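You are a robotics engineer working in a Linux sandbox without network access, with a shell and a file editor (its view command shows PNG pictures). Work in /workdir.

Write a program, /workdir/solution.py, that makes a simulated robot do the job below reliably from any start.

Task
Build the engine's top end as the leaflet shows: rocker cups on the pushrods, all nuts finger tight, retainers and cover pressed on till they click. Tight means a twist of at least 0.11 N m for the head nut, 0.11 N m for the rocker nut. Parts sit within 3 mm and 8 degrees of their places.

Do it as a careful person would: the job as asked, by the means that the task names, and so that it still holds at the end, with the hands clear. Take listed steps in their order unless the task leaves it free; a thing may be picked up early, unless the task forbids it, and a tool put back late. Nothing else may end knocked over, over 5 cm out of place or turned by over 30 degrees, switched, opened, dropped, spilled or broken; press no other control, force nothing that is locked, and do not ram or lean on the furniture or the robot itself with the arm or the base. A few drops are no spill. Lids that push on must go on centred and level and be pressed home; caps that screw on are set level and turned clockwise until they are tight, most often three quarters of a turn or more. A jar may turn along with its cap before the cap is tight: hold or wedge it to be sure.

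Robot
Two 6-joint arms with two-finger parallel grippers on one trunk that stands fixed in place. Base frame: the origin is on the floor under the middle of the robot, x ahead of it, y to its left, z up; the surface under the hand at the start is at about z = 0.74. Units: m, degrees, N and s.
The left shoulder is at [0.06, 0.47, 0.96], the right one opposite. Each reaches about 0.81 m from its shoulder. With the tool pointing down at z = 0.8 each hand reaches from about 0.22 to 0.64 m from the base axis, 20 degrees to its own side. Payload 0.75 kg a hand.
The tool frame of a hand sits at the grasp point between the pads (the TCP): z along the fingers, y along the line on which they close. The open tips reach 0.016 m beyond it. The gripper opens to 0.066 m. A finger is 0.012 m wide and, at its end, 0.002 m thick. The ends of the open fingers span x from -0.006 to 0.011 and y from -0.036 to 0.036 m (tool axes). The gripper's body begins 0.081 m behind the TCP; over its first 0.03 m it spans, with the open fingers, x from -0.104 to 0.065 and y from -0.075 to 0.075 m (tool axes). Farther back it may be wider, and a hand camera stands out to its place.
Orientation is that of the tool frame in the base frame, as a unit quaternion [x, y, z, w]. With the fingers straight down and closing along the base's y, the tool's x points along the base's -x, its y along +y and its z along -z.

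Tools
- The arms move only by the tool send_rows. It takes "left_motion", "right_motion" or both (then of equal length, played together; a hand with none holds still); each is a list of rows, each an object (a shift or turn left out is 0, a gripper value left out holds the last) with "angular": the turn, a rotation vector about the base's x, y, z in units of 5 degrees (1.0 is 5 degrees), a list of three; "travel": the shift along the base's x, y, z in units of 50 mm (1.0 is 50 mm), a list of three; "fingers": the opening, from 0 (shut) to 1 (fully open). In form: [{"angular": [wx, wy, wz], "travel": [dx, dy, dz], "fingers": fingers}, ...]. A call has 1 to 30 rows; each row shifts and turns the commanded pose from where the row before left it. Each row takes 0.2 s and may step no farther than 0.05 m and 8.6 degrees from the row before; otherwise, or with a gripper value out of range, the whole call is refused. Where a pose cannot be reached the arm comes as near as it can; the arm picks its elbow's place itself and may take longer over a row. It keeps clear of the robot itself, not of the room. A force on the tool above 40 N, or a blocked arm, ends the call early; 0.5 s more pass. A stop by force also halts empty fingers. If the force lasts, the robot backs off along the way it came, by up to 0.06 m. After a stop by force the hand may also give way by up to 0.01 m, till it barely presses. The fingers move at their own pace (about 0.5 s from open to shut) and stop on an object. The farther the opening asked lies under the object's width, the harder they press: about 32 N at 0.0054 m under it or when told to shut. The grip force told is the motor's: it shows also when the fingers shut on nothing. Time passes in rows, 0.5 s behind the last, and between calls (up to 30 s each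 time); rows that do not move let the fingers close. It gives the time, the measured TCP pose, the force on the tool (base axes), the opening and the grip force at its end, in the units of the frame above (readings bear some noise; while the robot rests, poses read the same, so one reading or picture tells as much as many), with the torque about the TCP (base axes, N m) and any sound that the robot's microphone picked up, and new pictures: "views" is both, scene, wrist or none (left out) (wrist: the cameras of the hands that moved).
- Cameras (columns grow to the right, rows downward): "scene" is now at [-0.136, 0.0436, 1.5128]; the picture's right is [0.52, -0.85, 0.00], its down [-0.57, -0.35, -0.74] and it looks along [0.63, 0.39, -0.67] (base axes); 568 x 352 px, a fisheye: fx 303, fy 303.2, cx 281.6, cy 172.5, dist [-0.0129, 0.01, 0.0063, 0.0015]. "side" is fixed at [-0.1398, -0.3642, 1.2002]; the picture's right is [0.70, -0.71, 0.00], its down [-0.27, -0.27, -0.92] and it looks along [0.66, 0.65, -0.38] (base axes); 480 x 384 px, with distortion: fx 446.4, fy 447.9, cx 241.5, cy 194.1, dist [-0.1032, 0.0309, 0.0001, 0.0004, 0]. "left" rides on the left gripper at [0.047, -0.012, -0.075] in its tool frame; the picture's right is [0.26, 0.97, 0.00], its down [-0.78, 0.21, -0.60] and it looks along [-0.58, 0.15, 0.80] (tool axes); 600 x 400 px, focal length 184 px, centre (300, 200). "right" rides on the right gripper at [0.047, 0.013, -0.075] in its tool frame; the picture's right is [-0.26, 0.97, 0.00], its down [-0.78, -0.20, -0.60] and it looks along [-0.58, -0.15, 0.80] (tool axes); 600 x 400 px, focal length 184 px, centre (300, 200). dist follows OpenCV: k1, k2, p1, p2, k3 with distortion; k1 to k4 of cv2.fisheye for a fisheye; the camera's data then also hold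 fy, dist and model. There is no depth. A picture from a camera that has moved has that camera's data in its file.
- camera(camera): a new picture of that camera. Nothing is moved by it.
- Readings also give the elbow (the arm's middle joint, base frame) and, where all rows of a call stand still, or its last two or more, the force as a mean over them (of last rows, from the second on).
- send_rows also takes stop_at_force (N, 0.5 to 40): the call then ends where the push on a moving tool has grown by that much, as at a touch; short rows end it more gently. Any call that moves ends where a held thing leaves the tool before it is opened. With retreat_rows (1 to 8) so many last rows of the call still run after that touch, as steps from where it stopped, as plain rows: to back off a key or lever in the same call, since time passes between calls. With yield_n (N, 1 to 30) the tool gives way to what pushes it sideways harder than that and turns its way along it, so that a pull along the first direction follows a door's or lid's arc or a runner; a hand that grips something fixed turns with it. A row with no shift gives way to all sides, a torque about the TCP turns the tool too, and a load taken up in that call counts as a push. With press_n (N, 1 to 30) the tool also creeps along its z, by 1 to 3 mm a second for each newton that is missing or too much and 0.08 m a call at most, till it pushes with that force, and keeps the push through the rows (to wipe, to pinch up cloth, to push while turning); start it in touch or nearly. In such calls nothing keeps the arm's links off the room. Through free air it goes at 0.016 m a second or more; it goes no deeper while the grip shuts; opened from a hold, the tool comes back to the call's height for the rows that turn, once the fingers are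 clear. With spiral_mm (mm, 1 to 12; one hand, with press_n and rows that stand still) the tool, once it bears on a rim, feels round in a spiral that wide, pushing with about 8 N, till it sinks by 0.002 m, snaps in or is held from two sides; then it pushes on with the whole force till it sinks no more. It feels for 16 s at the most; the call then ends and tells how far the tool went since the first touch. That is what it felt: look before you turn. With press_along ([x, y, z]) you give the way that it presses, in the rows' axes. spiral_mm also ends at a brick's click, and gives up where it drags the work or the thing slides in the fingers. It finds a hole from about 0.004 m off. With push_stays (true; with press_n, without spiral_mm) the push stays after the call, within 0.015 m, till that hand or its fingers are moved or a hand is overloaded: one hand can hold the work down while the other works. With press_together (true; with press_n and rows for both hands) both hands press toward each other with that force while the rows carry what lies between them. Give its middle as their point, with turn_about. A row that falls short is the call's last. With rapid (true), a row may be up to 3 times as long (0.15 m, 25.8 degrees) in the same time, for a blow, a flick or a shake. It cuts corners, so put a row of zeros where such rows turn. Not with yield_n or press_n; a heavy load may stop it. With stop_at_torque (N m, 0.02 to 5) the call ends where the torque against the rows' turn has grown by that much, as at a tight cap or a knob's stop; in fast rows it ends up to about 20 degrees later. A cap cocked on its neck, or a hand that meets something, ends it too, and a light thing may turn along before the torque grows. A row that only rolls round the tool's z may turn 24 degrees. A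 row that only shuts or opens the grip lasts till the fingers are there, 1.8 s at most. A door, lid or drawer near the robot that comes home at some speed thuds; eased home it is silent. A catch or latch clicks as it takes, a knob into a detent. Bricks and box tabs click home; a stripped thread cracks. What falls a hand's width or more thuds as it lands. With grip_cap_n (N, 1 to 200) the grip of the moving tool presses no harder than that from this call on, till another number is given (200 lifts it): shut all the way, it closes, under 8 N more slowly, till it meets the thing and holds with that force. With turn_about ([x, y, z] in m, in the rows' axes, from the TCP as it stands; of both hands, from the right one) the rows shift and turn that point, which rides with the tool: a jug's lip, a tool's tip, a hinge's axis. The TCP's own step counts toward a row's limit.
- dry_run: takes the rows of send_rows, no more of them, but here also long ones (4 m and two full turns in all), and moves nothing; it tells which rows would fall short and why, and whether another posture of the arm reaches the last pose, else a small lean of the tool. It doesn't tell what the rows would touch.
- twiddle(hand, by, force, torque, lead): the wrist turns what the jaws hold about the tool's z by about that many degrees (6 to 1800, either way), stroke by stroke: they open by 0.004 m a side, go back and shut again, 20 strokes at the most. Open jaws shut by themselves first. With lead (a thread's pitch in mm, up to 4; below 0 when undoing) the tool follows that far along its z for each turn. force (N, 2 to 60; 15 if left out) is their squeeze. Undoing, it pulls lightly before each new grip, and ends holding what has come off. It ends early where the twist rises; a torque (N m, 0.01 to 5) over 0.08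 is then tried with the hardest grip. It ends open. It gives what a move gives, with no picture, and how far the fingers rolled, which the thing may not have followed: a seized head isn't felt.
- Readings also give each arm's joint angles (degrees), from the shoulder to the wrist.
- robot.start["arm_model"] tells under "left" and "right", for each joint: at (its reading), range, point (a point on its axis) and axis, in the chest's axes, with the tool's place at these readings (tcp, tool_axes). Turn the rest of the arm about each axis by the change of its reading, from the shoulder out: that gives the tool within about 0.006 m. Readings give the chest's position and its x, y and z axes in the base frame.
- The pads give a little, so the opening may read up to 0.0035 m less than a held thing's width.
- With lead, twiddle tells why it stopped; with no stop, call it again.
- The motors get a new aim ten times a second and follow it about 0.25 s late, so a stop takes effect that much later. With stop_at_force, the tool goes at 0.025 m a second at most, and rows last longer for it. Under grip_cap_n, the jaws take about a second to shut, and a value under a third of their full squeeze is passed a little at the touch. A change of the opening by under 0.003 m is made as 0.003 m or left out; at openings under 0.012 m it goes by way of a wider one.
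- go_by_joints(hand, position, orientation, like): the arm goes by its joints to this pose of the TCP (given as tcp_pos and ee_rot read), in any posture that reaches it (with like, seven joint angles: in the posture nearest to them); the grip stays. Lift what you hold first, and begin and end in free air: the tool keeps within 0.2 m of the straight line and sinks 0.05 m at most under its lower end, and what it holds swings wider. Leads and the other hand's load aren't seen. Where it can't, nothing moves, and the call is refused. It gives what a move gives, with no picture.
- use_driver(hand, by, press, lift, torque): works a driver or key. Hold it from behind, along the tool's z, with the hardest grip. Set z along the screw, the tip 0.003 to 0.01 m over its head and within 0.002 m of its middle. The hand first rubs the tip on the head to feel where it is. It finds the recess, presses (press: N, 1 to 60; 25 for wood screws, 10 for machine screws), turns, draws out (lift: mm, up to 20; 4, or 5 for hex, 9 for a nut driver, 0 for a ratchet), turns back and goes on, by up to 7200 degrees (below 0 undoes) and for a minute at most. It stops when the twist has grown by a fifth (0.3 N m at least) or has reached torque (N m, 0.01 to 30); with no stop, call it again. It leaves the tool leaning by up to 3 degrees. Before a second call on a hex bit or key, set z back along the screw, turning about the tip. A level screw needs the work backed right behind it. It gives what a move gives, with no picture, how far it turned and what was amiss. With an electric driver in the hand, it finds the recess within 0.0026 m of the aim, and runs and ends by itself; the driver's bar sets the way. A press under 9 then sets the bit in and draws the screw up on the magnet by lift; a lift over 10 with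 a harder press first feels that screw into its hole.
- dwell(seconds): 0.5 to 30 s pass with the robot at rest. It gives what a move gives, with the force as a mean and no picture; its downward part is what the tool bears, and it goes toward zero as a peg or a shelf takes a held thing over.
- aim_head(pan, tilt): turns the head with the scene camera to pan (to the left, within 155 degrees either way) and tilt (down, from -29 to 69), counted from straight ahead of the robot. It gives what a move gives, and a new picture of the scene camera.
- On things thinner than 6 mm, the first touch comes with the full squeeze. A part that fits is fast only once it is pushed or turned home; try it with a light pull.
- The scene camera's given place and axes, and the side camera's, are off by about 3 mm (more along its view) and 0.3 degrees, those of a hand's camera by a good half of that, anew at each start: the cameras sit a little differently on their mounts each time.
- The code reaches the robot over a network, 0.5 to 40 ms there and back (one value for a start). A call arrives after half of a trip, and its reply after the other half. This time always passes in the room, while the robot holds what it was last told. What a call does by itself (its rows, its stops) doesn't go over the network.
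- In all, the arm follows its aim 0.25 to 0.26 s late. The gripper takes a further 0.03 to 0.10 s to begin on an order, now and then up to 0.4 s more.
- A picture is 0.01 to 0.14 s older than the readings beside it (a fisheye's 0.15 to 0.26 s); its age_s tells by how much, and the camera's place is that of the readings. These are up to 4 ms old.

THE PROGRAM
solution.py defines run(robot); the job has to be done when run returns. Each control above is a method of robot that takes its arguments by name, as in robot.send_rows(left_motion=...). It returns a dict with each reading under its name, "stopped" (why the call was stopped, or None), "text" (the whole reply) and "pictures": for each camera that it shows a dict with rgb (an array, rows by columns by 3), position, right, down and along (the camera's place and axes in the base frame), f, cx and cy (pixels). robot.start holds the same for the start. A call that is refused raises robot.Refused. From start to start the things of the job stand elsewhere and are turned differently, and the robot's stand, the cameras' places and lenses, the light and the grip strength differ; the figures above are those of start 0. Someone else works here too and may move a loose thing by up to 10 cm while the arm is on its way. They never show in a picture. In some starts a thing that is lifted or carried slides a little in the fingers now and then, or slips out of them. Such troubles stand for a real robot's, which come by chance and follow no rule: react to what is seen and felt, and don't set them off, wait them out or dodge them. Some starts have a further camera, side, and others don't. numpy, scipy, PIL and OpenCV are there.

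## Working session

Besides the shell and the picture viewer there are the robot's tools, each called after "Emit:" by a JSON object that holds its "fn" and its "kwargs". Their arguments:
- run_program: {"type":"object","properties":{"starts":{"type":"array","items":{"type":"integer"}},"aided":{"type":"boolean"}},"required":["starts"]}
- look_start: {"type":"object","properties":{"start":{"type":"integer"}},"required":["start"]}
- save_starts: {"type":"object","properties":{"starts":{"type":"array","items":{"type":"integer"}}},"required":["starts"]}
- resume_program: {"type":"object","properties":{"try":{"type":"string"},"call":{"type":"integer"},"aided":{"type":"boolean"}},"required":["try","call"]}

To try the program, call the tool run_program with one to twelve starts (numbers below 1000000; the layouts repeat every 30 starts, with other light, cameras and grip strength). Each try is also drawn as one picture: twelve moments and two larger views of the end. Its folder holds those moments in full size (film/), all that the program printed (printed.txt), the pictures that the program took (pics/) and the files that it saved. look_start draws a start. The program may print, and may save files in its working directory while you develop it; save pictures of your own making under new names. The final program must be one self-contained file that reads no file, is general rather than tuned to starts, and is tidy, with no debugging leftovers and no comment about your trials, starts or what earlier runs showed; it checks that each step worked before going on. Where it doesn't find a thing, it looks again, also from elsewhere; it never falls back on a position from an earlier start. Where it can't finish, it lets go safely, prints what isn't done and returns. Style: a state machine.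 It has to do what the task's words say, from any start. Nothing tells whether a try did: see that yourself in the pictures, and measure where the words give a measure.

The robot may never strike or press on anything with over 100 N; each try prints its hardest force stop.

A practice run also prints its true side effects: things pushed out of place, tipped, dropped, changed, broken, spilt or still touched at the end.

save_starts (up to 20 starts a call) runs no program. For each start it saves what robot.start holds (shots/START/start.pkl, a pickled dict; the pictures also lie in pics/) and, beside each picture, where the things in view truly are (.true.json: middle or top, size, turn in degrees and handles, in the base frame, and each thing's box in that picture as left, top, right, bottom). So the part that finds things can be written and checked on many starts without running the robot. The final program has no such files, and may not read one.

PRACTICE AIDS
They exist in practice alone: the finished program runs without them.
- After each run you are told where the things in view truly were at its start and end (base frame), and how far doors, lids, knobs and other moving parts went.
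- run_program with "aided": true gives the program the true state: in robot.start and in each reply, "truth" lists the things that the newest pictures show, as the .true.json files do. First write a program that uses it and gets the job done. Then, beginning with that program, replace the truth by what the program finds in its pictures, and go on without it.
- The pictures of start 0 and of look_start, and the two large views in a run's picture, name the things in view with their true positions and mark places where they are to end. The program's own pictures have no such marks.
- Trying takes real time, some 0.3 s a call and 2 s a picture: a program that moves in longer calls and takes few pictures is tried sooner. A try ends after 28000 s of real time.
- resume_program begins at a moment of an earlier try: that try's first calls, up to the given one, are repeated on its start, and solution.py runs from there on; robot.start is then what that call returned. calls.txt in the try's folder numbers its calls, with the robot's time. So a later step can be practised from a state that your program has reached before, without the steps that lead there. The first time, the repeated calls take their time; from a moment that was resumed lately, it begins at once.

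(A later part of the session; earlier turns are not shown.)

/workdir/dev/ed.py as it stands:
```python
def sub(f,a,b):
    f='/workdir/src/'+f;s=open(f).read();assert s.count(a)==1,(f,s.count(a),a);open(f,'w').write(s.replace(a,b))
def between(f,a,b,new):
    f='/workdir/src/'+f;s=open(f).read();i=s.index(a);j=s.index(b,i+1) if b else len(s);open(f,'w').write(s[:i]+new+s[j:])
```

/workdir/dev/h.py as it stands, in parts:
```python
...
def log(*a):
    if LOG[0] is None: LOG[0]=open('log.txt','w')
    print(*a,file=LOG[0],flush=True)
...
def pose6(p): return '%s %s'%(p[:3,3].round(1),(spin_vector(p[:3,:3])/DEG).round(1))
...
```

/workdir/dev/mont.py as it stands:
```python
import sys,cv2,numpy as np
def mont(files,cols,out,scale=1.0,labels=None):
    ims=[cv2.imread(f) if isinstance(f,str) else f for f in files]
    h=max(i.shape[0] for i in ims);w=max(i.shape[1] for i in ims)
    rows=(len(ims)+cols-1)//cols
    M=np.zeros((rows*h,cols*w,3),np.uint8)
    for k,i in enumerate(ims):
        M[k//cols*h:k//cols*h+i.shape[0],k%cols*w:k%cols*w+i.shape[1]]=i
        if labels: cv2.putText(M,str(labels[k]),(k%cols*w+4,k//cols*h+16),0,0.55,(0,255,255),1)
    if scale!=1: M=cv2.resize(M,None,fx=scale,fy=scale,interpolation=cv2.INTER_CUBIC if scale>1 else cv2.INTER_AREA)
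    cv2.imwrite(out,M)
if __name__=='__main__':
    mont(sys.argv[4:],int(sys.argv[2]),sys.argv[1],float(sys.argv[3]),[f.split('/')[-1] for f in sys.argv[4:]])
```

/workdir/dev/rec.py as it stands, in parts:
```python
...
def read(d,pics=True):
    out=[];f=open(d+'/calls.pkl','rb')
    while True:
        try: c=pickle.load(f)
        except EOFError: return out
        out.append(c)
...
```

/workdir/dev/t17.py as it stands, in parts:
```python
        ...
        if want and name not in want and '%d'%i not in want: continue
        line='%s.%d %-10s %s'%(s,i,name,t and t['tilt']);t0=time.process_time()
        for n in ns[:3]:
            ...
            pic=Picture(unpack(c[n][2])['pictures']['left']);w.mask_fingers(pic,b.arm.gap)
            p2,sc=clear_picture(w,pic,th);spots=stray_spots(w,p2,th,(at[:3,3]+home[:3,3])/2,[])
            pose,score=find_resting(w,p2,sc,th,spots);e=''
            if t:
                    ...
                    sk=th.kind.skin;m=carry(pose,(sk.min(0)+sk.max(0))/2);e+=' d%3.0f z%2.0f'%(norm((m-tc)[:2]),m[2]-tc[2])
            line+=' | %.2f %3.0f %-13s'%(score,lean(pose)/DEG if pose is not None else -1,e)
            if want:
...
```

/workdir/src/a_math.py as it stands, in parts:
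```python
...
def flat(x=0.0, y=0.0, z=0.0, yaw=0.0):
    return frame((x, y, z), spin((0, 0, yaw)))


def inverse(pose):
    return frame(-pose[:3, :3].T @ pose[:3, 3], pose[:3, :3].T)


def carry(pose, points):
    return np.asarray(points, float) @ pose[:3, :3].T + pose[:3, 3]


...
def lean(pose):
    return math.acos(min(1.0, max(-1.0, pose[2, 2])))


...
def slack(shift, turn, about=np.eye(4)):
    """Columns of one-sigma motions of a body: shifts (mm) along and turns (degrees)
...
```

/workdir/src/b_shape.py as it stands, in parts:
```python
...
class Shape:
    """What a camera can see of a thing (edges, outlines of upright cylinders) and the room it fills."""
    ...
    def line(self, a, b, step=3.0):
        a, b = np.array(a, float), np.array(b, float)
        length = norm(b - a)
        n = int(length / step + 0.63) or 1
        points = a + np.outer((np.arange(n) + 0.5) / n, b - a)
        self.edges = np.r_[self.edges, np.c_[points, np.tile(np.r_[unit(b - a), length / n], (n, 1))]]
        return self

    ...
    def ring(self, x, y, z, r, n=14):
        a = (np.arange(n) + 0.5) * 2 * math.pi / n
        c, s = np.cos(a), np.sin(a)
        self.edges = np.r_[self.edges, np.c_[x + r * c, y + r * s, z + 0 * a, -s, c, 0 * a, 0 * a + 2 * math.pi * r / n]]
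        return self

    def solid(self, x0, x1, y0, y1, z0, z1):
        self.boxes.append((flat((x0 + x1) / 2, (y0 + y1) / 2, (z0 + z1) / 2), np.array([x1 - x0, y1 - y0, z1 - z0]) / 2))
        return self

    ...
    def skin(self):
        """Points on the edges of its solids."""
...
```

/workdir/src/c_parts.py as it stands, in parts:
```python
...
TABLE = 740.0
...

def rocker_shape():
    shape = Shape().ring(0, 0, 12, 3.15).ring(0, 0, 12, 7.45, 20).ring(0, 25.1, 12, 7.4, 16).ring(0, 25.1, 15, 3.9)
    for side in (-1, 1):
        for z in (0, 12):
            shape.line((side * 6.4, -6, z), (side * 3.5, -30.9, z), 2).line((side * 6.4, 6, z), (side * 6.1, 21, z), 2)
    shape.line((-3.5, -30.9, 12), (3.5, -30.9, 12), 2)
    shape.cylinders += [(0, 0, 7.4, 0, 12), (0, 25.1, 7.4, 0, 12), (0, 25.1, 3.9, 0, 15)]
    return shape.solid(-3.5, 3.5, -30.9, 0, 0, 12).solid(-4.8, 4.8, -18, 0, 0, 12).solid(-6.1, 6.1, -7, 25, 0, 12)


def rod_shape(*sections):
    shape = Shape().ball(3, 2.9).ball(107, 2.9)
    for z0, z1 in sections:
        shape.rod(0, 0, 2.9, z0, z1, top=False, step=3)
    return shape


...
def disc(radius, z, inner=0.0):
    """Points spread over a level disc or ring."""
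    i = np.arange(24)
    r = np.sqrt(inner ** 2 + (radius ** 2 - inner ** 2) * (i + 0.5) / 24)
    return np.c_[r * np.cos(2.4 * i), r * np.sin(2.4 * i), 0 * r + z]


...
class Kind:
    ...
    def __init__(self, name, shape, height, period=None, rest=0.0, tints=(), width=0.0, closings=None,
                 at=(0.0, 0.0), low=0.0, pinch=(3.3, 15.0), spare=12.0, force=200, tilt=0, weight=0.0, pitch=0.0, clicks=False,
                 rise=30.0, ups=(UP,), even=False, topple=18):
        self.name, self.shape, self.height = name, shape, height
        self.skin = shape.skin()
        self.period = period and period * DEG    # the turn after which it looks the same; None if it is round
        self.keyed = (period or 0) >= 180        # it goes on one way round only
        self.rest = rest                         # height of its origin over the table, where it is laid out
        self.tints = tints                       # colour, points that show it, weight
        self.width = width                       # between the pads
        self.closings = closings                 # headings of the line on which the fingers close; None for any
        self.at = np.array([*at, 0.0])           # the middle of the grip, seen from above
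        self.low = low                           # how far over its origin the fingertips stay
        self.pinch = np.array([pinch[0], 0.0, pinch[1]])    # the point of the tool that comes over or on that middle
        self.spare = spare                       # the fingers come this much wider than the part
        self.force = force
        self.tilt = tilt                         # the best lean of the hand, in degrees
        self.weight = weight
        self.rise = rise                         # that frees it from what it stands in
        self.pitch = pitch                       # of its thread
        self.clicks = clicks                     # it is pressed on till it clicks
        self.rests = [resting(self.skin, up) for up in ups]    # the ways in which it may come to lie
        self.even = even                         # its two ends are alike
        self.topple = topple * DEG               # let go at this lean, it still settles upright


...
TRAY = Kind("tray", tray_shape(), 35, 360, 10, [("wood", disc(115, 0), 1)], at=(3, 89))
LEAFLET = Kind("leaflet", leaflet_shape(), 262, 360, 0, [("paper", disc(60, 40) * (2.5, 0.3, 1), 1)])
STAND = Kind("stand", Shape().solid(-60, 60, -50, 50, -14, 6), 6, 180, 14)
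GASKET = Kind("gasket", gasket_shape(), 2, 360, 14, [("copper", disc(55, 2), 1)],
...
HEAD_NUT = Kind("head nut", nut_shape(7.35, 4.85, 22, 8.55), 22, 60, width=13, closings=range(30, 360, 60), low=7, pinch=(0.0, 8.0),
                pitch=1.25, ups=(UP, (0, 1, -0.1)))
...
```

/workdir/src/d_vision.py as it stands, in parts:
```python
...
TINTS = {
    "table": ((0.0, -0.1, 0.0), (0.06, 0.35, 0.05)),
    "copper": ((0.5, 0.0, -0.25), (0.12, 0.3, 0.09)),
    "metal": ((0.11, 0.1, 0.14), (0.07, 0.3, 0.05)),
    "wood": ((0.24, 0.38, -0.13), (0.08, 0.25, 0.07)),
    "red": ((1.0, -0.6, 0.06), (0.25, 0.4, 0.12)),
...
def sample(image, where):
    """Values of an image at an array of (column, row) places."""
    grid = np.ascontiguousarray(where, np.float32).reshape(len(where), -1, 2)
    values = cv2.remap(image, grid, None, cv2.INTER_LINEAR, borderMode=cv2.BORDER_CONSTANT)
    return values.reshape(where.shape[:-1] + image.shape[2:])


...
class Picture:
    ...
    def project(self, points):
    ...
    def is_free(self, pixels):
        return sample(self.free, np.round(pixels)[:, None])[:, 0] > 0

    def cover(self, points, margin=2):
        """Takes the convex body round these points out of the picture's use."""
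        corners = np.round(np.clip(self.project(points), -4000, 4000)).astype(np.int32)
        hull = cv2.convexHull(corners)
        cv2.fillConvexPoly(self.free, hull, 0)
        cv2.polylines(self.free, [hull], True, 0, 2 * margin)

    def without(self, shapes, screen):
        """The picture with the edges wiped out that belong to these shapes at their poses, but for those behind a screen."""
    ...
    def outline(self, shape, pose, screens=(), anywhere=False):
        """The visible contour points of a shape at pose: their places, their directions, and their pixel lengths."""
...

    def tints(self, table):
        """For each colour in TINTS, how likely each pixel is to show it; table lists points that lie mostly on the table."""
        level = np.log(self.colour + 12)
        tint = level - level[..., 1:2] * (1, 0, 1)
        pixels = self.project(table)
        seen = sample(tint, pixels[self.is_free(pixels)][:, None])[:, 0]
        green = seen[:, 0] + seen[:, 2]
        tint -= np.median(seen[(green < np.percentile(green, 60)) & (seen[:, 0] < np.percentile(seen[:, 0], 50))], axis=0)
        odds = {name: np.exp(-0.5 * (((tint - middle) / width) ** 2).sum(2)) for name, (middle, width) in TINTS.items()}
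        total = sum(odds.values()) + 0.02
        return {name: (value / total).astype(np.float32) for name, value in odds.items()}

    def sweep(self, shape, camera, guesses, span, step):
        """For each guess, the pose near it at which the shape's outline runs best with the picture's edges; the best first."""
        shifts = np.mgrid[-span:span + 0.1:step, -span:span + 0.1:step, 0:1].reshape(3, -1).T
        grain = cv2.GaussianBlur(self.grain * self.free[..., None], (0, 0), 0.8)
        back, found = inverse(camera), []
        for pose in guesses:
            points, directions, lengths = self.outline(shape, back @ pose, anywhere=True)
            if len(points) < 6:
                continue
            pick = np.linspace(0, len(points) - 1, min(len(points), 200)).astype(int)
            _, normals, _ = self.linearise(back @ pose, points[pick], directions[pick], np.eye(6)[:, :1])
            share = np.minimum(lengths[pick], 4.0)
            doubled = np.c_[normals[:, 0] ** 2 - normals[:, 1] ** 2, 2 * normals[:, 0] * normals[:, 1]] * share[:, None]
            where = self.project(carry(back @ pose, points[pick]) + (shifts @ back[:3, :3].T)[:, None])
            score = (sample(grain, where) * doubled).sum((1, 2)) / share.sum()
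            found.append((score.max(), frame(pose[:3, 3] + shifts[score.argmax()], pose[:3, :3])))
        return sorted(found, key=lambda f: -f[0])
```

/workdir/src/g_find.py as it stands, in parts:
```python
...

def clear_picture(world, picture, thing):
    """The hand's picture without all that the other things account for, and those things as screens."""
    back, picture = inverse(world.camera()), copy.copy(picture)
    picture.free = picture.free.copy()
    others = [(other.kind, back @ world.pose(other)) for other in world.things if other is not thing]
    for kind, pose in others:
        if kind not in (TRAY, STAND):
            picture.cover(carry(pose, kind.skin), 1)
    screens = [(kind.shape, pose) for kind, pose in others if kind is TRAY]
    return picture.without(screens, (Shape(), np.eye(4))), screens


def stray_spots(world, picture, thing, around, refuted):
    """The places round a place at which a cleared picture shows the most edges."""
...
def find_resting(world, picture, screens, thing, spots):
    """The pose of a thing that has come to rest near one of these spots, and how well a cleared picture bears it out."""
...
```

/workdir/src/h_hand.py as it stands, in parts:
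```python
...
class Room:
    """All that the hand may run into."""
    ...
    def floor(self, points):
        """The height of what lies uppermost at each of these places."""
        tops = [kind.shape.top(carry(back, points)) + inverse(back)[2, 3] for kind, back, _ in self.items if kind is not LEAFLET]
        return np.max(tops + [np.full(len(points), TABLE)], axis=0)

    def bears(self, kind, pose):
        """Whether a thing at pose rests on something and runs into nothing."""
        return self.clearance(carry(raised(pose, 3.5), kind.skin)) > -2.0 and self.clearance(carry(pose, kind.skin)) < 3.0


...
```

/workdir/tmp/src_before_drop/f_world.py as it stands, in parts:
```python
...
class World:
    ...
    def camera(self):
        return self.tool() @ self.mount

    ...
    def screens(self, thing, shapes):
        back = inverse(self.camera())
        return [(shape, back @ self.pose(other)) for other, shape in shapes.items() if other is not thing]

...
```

View /workdir/tmp/m.png

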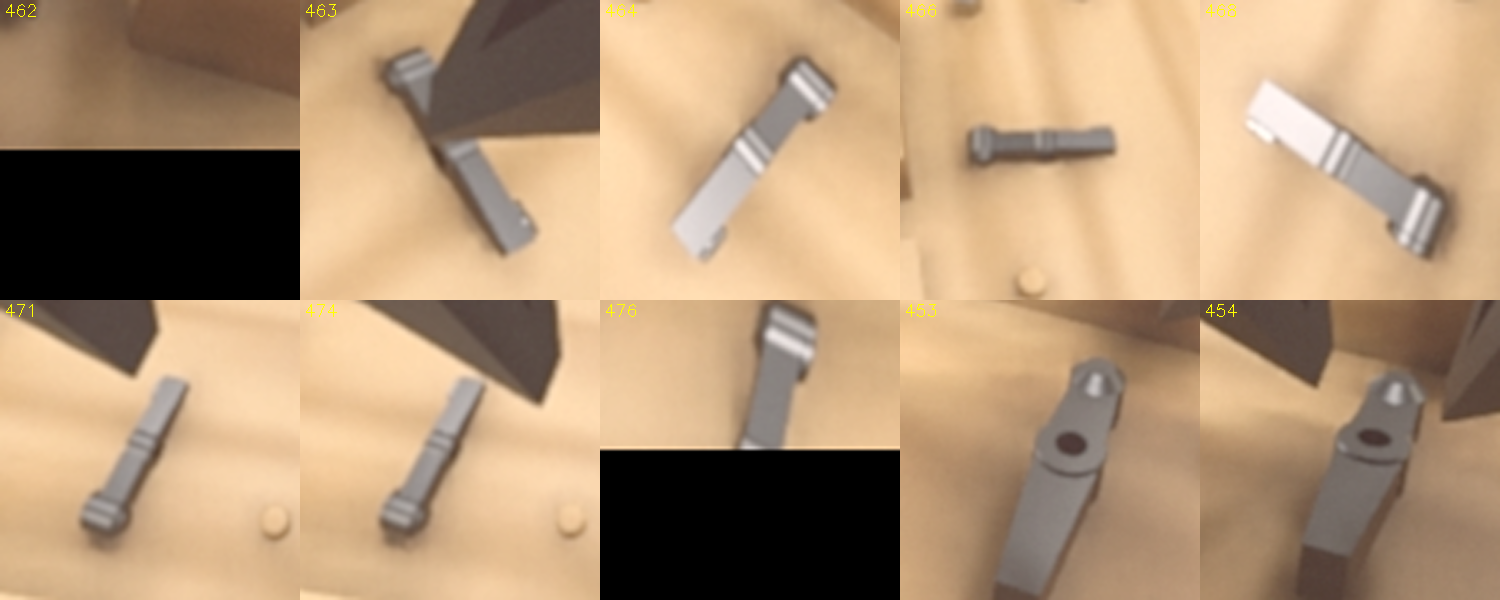

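```bash
cd /workdir; cat > /tmp/e.py <<'E'
from ed import *
between('c_parts.py','def rocker_shape','def rod_shape','''def rocker_shape():
    shape = Shape().rod(0, 0, 7.45, 2.5, 12, foot=True).rod(0, 25.1, 7.4, 0, 12, foot=True).ring(0, 25.1, 15, 3.9)
    shape.ring(0, 0, 12, 3.15).ring(0, 0, 2.5, 3.15).ring(0, 25.1, 0, 3.7)
    for side in (-1, 1):
        for z in (2.7, 12):
            shape.line((side * 6.4, -6, z), (side * 3.5, -30.9, z), 2).line((side * 6.4, 6, z), (side * 6.1, 21, z), 2)
        shape.line((side * 3.5, -30.9, 1), (side * 3.5, -30.9, 12), 2).line((side * 3.3, -30, 0), (side * 3.3, -22, 0), 2)
    shape.line((-3.5, -30.9, 12), (3.5, -30.9, 12), 2)
    shape.cylinders.append((0, 25.1, 3.9, 0, 15))
    return shape.solid(-3.5, 3.5, -30.9, -22, 0, 12).solid(-4.3, 4.3, -23, 0, 2.7, 12).solid(-6.1, 6.1, -7, 25, 2.7, 12)


''')
sub('c_parts.py','solid(-60, 60, -50, 50, -14, 6), 6,','solid(-60, 60, -50, 50, -14, 0), 0,')
sub('c_parts.py','''        self.skin = shape.skin()
''','''        self.skin = shape.skin()
        self.size = np.ptp(self.skin, axis=0).max()
''')
between('d_vision.py','    def tints(self','    def sweep','''    def balanced(self, table):
        """The colours as in TINTS; table lists points that lie mostly on the table."""
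        level = np.log(self.colour + 12)
        tint = level - level[..., 1:2] * (1, 0, 1)
        pixels = self.project(table)
        seen = sample(tint, pixels[self.is_free(pixels)][:, None])[:, 0]
        green = seen[:, 0] + seen[:, 2]
        return tint - np.median(seen[(green < np.percentile(green, 60)) & (seen[:, 0] < np.percentile(seen[:, 0], 50))], axis=0)

    def tints(self, table):
        """For each colour in TINTS, how likely each pixel is to show it."""
        tint = self.balanced(table)
        odds = {name: np.exp(-0.5 * (((tint - middle) / width) ** 2).sum(2)) for name, (middle, width) in TINTS.items()}
        total = sum(odds.values()) + 0.02
        return {name: (value / total).astype(np.float32) for name, value in odds.items()}

    def stain(self, kind, table):
        """How much each pixel has the colour of a kind of thing: steel is bluer than both wood and table, brass yellower."""
        if kind.tints:
            return self.tints(table)[kind.tints[0][0]] * self.free
        blue = self.balanced(table) @ (0.385, 0, 0.923)
        return np.clip(-blue / 0.15 - 0.7 if kind is HEAD_NUT else blue / 0.08 - 0.4, 0, 1).astype(np.float32) * self.free

    def stands_out(self, stain, points):
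        """By how much more a stain fills the convex body round these points than a band round that."""
        mask = np.zeros_like(self.free)
        cv2.fillConvexPoly(mask, cv2.convexHull(np.round(np.clip(self.project(points), -4000, 4000)).astype(np.int32)), 1)
        band = cv2.dilate(mask, np.ones((9, 9), np.uint8)) - cv2.dilate(mask, np.ones((3, 3), np.uint8))
        inside, outside = ((stain * area).sum() / ((self.free * area).sum() + 1) for area in (mask, band))
        return inside - outside

''')
between('g_find.py','def clear_picture','','''class Scene:
    """The hand's picture, cleared of all that the other things account for, in which a stray thing is looked for."""

    def __init__(self, world, picture, thing, around):
        self.kind, self.around, self.room = thing.kind, around, Room(world, [thing])
        self.camera, self.back = world.camera(), inverse(world.camera())
        picture, self.screens = copy.copy(picture), []
        picture.free = picture.free.copy()
        for other in world.things:
            if other.kind is TRAY:
                self.screens.append((other.shape, self.back @ world.pose(other)))
            elif other is not thing and other.kind is not STAND:
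                picture.cover(carry(self.back @ world.pose(other), other.kind.skin), 2 + (other.kind is LEAFLET) * 4)
        self.picture = picture.without(self.screens, (Shape(), np.eye(4)))
        self.places = np.mgrid[-280:281:2.5, -280:281:2.5, 0:1].reshape(3, -1).T + around
        self.places[:, 2] = self.room.floor(self.places)
        seen = carry(self.back, self.places)
        self.in_view = (seen[:, 2] > 40) & (norm(seen, axis=1) < 450)
        self.stain = self.picture.stain(self.kind, seen[self.in_view & (self.places[:, 2] == TABLE)][::7])

    def spots(self, span, refuted):
        """The places within span at which the thing's colour shows most."""
        places, side = self.places + min(self.kind.width, self.kind.height) / 2 * UP, math.isqrt(len(self.places))
        stain = sample(self.stain, self.picture.project(carry(self.back, places)).reshape(side, side, 2)) * self.in_view.reshape(side, side)
        blur = (2 + self.kind.size / 6) / 2.5
        score = (cv2.GaussianBlur(stain, (0, 0), blur) - cv2.GaussianBlur(stain, (0, 0), 3 * blur)).ravel()
        away = norm((places - self.around)[:, :2], axis=1)
        score *= (away < span) / (1 + (away / 200) ** 2)
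        for place in refuted:
            score[norm((places - place)[:, :2], axis=1) < 12] = 0
        spots, least = [], max(0.015, 0.25 * score.max())
        while len(spots) < 5 and score.max() > least:
            spots.append(places[score.argmax()])
            score[norm(places - spots[-1], axis=1) < 10 + self.kind.size / 2] = 0
        return spots

    def guesses(self, spot):
        """The ways in which the thing may rest near a spot, each with how well it runs with the picture's edges."""
        kind, found = self.kind, []
        for rest in kind.rests:
            period = (kind.period or 0.1) if lean(rest) < 0.1 else math.pi * (2 - kind.even)
            for level in set(self.room.floor(spot + disc(kind.size / 2, 0)).round()):
                if abs(level - spot[2]) < 40:
                    poses = [flat(*spot[:2], level, yaw) @ rest for yaw in np.arange(0, period, min(7 / kind.size, 0.35))]
                    best = self.picture.sweep(kind.shape, self.camera, poses, 6 + kind.size / 4, 1.2 + kind.size / 80)[:2]
                    found += [(score, pose, rest) for score, pose in best]
        return sorted(found, key=lambda f: -f[0])[:12]

    def find(self, span, refuted=()):
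        """The thing's pose, and how well the picture bears it out."""
        kind, picture, best = self.kind, self.picture, (None, 0.0)
        for spot in self.spots(span, refuted):
            for _, pose, rest in self.guesses(spot):
                fit = picture.fit(kind.shape, self.back @ pose, slack((1.5, 1.5, 0.7), (2, 2, 4), inverse(rest)), self.screens, 2)
                whole = np.minimum(picture.outline(kind.shape, fit.pose, anywhere=True)[2], 4).sum()
                contrast = picture.stands_out(self.stain, carry(fit.pose, kind.skin))
                score = fit.support * min(1.0, fit.length / (0.6 * whole + 1)) * (0.5 + 0.7 * contrast)
                if score > best[1] and self.room.bears(kind, self.camera @ fit.pose):
                    best = self.camera @ fit.pose, score
                    self.note = fit.support, contrast
        return best
''')
E
cd dev; PYTHONPATH=. python3 /tmp/e.py; python3 - <<'E'
import re
s=open('/workdir/dev/h.py').read()
i=s.index('_near=');j=s.index('_study=')
s=s[:i]+'''_find=Scene.find
def find(s,*a,**k):
    t=time.process_time();r=_find(s,*a,**k);log('    found %.2f'%r[1],pose6(r[0])+' lean %.0f'%(lean(r[0])/DEG) if r[0] is not None else '','%.0fs'%(time.process_time()-t));return r
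Scene.find=find
'''+s[j:]
open('/workdir/dev/h.py','w').write(s)
s=open('/workdir/dev/t17.py').read()
s=s.replace("p2,sc=clear_picture(w,pic,th);spots=stray_spots(w,p2,th,(at[:3,3]+home[:3,3])/2,[])\n            pose,score=find_resting(w,p2,sc,th,spots);e=''","S=Scene(w,pic,th,(at[:3,3]+home[:3,3])/2);spots=S.spots(260,[]);S.note=(0,0)\n            pose,score=S.find(260);e=''")
s=s.replace("line+=' | %.2f %3.0f %-13s'%(score,","line+=' | %.2f (%.2f %.2f) %3.0f %-12s'%(score,*S.note,")
s=s.replace("        line='%s.%d","        if not want and t and t['tilt']<5 and name in('head nut','retainer','spring') and i%3: continue\n        line='%s.%d")
open('/workdir/dev/t17.py','w').write(s)
E
(timeout 500 python3 t17.py 1,2 > /tmp/a.txt &  timeout 500 python3 t17.py 3,4 > /tmp/b.txt; wait); cat /tmp/a.txt /tmp/b.txt | sed 's/0\./\./g; s/  */ /g'
```

```text
1.0 dowel 0 | .65 (.77 .49) 0 r2 d 4 z 0 | .62 (.75 .47) 0 r0 d 4 z 0 | .61 (.73 .48) 0 r1 d 4 z-1 1s
1.1 dowel 0 | .47 (.57 .46) 0 r0 d 4 z-1 | .38 (.51 .34) 0 r0 d 4 z-1 | .66 (.77 .51) 1 r0 d 3 z-1 1s
1.3 retainer 0 | .93 (.82 .91) 0 r0 d 2 z-0 | .96 (.83 .92) 0 r0 d 2 z-0 | .91 (.77 .97) 0 r0 d 2 z-0 1s
1.4 rocker nut None | .53 (.57 .60) 89 | .54 (.51 .81) 90 | .56 (.58 .67) 90 2s
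1.5 rocker nut 0 | .64 (.69 .61) 1 r0 d 2 z-0 | .56 (.60 .64) 0 r0 d 2 z-0 | .61 (.69 .55) 90 r0 d 78 z-0 2s
1.6 head nut 0 | .73 (.74 .69) 1 r0 d 2 z-0 | .71 (.71 .71) 1 r0 d 2 z-0 | .59 (.62 .64) 1 r0 d 2 z-0 1s
1.9 head nut 0 | .69 (.70 .68) 1 r0 d 1 z-0 | .67 (.67 .72) 1 r0 d 2 z-0 | .60 (.62 .68) 1 r0 d 2 z-0 1s
1.11 spring 90 | .64 (.68 .63) 90 r0 d 4 z-1 | .64 (.57 .91) 90 r0 d 1 z-1 | .67 (.59 .92) 89 r0 d 2 z-1 2s
1.12 rocker 0 | .88 (.81 .83) 1 r0 d 2 z 1 | .74 (.68 .83) 1 r0 d 1 z 0 | .84 (.75 .87) 2 r0 d 2 z 1 20s
1.13 rocker 0 | .87 (.82 .81) 1 r0 d 1 z 1 | .70 (.68 .75) 1 r0 d 1 z 0 | .86 (.79 .85) 2 r0 d 1 z 1 28s
1.14 pushrod 0 | .48 (.47 .73) 90 r- d245 z-62 | .34 (.52 .21) 90 r- d104 z-62 | .55 (.54 .73) 89 r- d267 z-62 7s
1.15 pushrod 90 | .45 (.61 .33) 90 r- d226 z-10 | .73 (.79 .61) 90 r2 d 3 z-0 | .82 (.84 .68) 90 r0 d 3 z 0 7s
1.16 gasket 0 | .84 (.95 .54) 0 r- d 3 z 2 | .97 (.96 .72) 0 r- d 3 z 1 | .89 (.95 .62) 0 r- d 3 z 1 22s
1.17 cover None | 1.03 (.92 .88) 1 | 1.00 (.89 .88) 1 | .93 (.84 .87) 1 17s
2.0 dowel 90 | .52 (.53 .69) 90 r0 d 8 z 1 | .30 (.31 .67) 90 r0 d 8 z 1 | .32 (.33 .66) 90 r0 d 8 z 1 1s
2.1 dowel 91 | .31 (.31 .72) 90 r0 d 8 z-0 | .49 (.52 .63) 90 r0 d 8 z-0 | .27 (.30 .58) 90 r0 d 9 z-0 1s
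2.3 retainer None | .96 (.84 .91) 1 | .98 (.84 .95) 0 | .97 (.82 .98) 0 1s
2.4 rocker nut 0 | .69 (.67 .77) 0 r- d 66 z-0 | .68 (.63 .83) 0 r- d 66 z-0 | .65 (.59 .85) 0 r- d 66 z-0 2s
2.5 rocker nut None | .72 (.77 .79) 0 | .77 (.76 .74) 0 | .66 (.67 .70) 0 2s
2.6 head nut 0 | .45 (.43 .78) 0 r0 d 6 z-0 | .45 (.43 .77) 0 r0 d 6 z-0 | .48 (.47 .73) 0 r0 d 6 z-0 1s
2.9 head nut 0 | .75 (.71 .79) 1 r0 d 7 z-0 | .59 (.57 .76) 0 r0 d 6 z 0 | .56 (.54 .79) 0 r0 d 6 z-0 1s
2.10 spring 90 | .66 (.60 .87) 90 r0 d 6 z-1 | .54 (.49 .88) 90 r0 d 6 z-1 | .54 (.46 .97) 90 r0 d 6 z-1 1s
2.12 rocker 0 | .73 (.73 .72) 1 r0 d 7 z 1 | .77 (.71 .85) 0 r0 d 7 z 1 | .67 (.63 .81) 1 r0 d 7 z 0 26s
2.13 rocker 0 | .72 (.72 .71) 2 r0 d 7 z 1 | .77 (.70 .85) 1 r0 d 7 z 1 | .71 (.66 .84) 0 r0 d 7 z 0 24s
2.14 pushrod 90 | .35 (.44 .41) 90 r1 d 51 z35 | .76 (.75 .74) 91 r1 d 9 z-0 | .84 (.81 .77) 90 r1 d 7 z-0 7s
2.15 pushrod 89 | .62 (.62 .71) 89 r2 d 8 z 0 | .81 (.83 .69) 90 r1 d 67 z-7 | .61 (.60 .73) 90 r1 d 6 z-0 10s
2.16 gasket 0 | .88 (.96 .59) 0 r- d 4 z-0 | .98 (.96 .74) 0 r- d 5 z-0 | .89 (.96 .61) 0 r- d 4 z 0 18s
2.17 cover None | .87 (.78 .88) 2 | .95 (.85 .88) 1 | .86 (.77 .88) 1 19s
3.0 dowel 0 | .60 (.66 .60) 1 r0 d 3 z 0 | .65 (.74 .54) 1 r0 d 3 z 0 | .57 (.67 .51) 0 r1 d 2 z 0 1s
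3.1 dowel 52 | .52 (.57 .61) 0 r0 d 3 z 5 | .50 (.52 .65) 0 r0 d 4 z 5 | .38 (.41 .58) 90 r0 d 4 z 1 1s
3.3 retainer None | .93 (.79 .95) 0 | .92 (.79 .94) 0 | .93 (.80 .96) 0 1s
3.4 rocker nut None | .70 (.71 .70) 0 | .54 (.55 .70) 0 | .68 (.66 .75) 1 2s
3.5 rocker nut 0 | .75 (.85 .54) 1 r0 d 3 z-0 | .55 (.58 .65) 0 r0 d 78 z 0 | .73 (.70 .77) 1 r0 d 77 z-0 2s
3.6 head nut 0 | .55 (.67 .46) 1 r0 d 3 z 0 | .59 (.70 .49) 0 r0 d 3 z 0 | .50 (.67 .36) 0 r0 d 3 z 0 1s
3.9 head nut 0 | .47 (.61 .38) 0 r0 d 4 z 1 | .49 (.60 .47) 96 r0 d164 z-13 | .59 (.61 .67) 0 r0 d 3 z 1 2s
3.12 rocker 0 | .89 (.78 .91) 2 r0 d 4 z 2 | .86 (.78 .85) 1 r0 d 4 z 2 | .88 (.78 .90) 1 r0 d 4 z 2 37s
3.13 pushrod 95 | .24 (.60 -.14) 90 r- d 97 z-15 | .65 (.66 .70) 90 r0 d 3 z-3 | .77 (.71 .83) 90 r1 d 4 z 4 7s
3.14 pushrod 99 | .34 (.50 .24) 89 r- d249 z-7 | .66 (.66 .71) 90 r- d189 z24 | .49 (.52 .63) 91 r- d189 z24 8s
3.15 gasket 0 | .93 (.94 .70) 0 r- d 4 z 1 | .99 (.96 .76) 0 r- d 4 z 0 | .96 (.95 .73) 0 r- d 4 z 1 24s
3.16 cover None | 1.08 (.93 .93) 89 | .87 (.79 .89) 89 | .82 (.81 .74) 89 28s
4.0 dowel 0 | .41 (.50 .46) 0 r1 d 1 z 6 | .35 (.39 .56) 0 r0 d 1 z 6 | .45 (.53 .50) 0 r1 d 1 z 7 1s
4.1 dowel 90 | .66 (.65 .74) 90 r0 d 2 z-0 | .59 (.57 .75) 90 r0 d 2 z-0 | .20 (.40 .10) 90 r- d249 z11 1s
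4.3 rocker nut None | .64 (.57 .88) 0 | .75 (.69 .84) 0 | .70 (.64 .85) 0 2s
4.4 rocker nut 0 | .72 (.71 .73) 1 r0 d 1 z 1 | .69 (.70 .70) 0 r0 d 1 z 1 | .80 (.70 .92) 0 r0 d 62 z 1 2s
4.6 head nut 91 | .34 (.38 .59) 97 r0 d 2 z 1 | .32 (.36 .56) 96 r0 d 4 z 1 | .52 (.54 .67) 96 r0 d 1 z 0 1s
4.9 spring 0 | .71 (.64 .86) 1 r0 d 3 z 6 | .73 (.66 .88) 2 r0 d 2 z 6 | .84 (.74 .91) 1 r0 d 2 z 6 2s
4.11 rocker 0 | .94 (.82 .91) 1 r0 d 2 z 2 | .79 (.71 .88) 0 r0 d 3 z 2 | .77 (.69 .88) 1 r0 d 3 z 1 27s
4.12 rocker 0 | .89 (.78 .92) 2 r0 d 3 z 2 | .83 (.74 .89) 1 r0 d 3 z 2 | .78 (.69 .90) 1 r0 d 2 z 2 31s
4.13 pushrod 2 | .25 (.43 .11) 90 r3 d 47 z-62 | .26 (.59 -.08) 90 r2 d 42 z-62 | .50 (.58 .62) 90 r- d220 z-46 7s
4.14 pushrod 90 | .36 (.44 .43) 90 r0 d 44 z35 | .82 (.80 .76) 90 r1 d 2 z 1 | .76 (.74 .76) 90 r0 d 3 z 1 7s
4.15 gasket 0 | .80 (.96 .48) 0 r- d 6 z 1 | .97 (.97 .71) 0 r- d 6 z 1 | .79 (.96 .46) 0 r- d 6 z 1 16s
4.16 cover None | .84 (.76 .87) 0 | .84 (.76 .88) 0 | .92 (.83 .87) 0 18s
```

```bash
cd /workdir/dev; python3 t17.py 1 14,15 >/dev/null; python3 -c "
import cv2
im=cv2.imread('/workdir/tmp/m.png');cv2.imwrite('/workdir/tmp/m.png',cv2.resize(im,None,fx=.8,fy=.8,interpolation=cv2.INTER_AREA))"
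```

```text
(no output)
```

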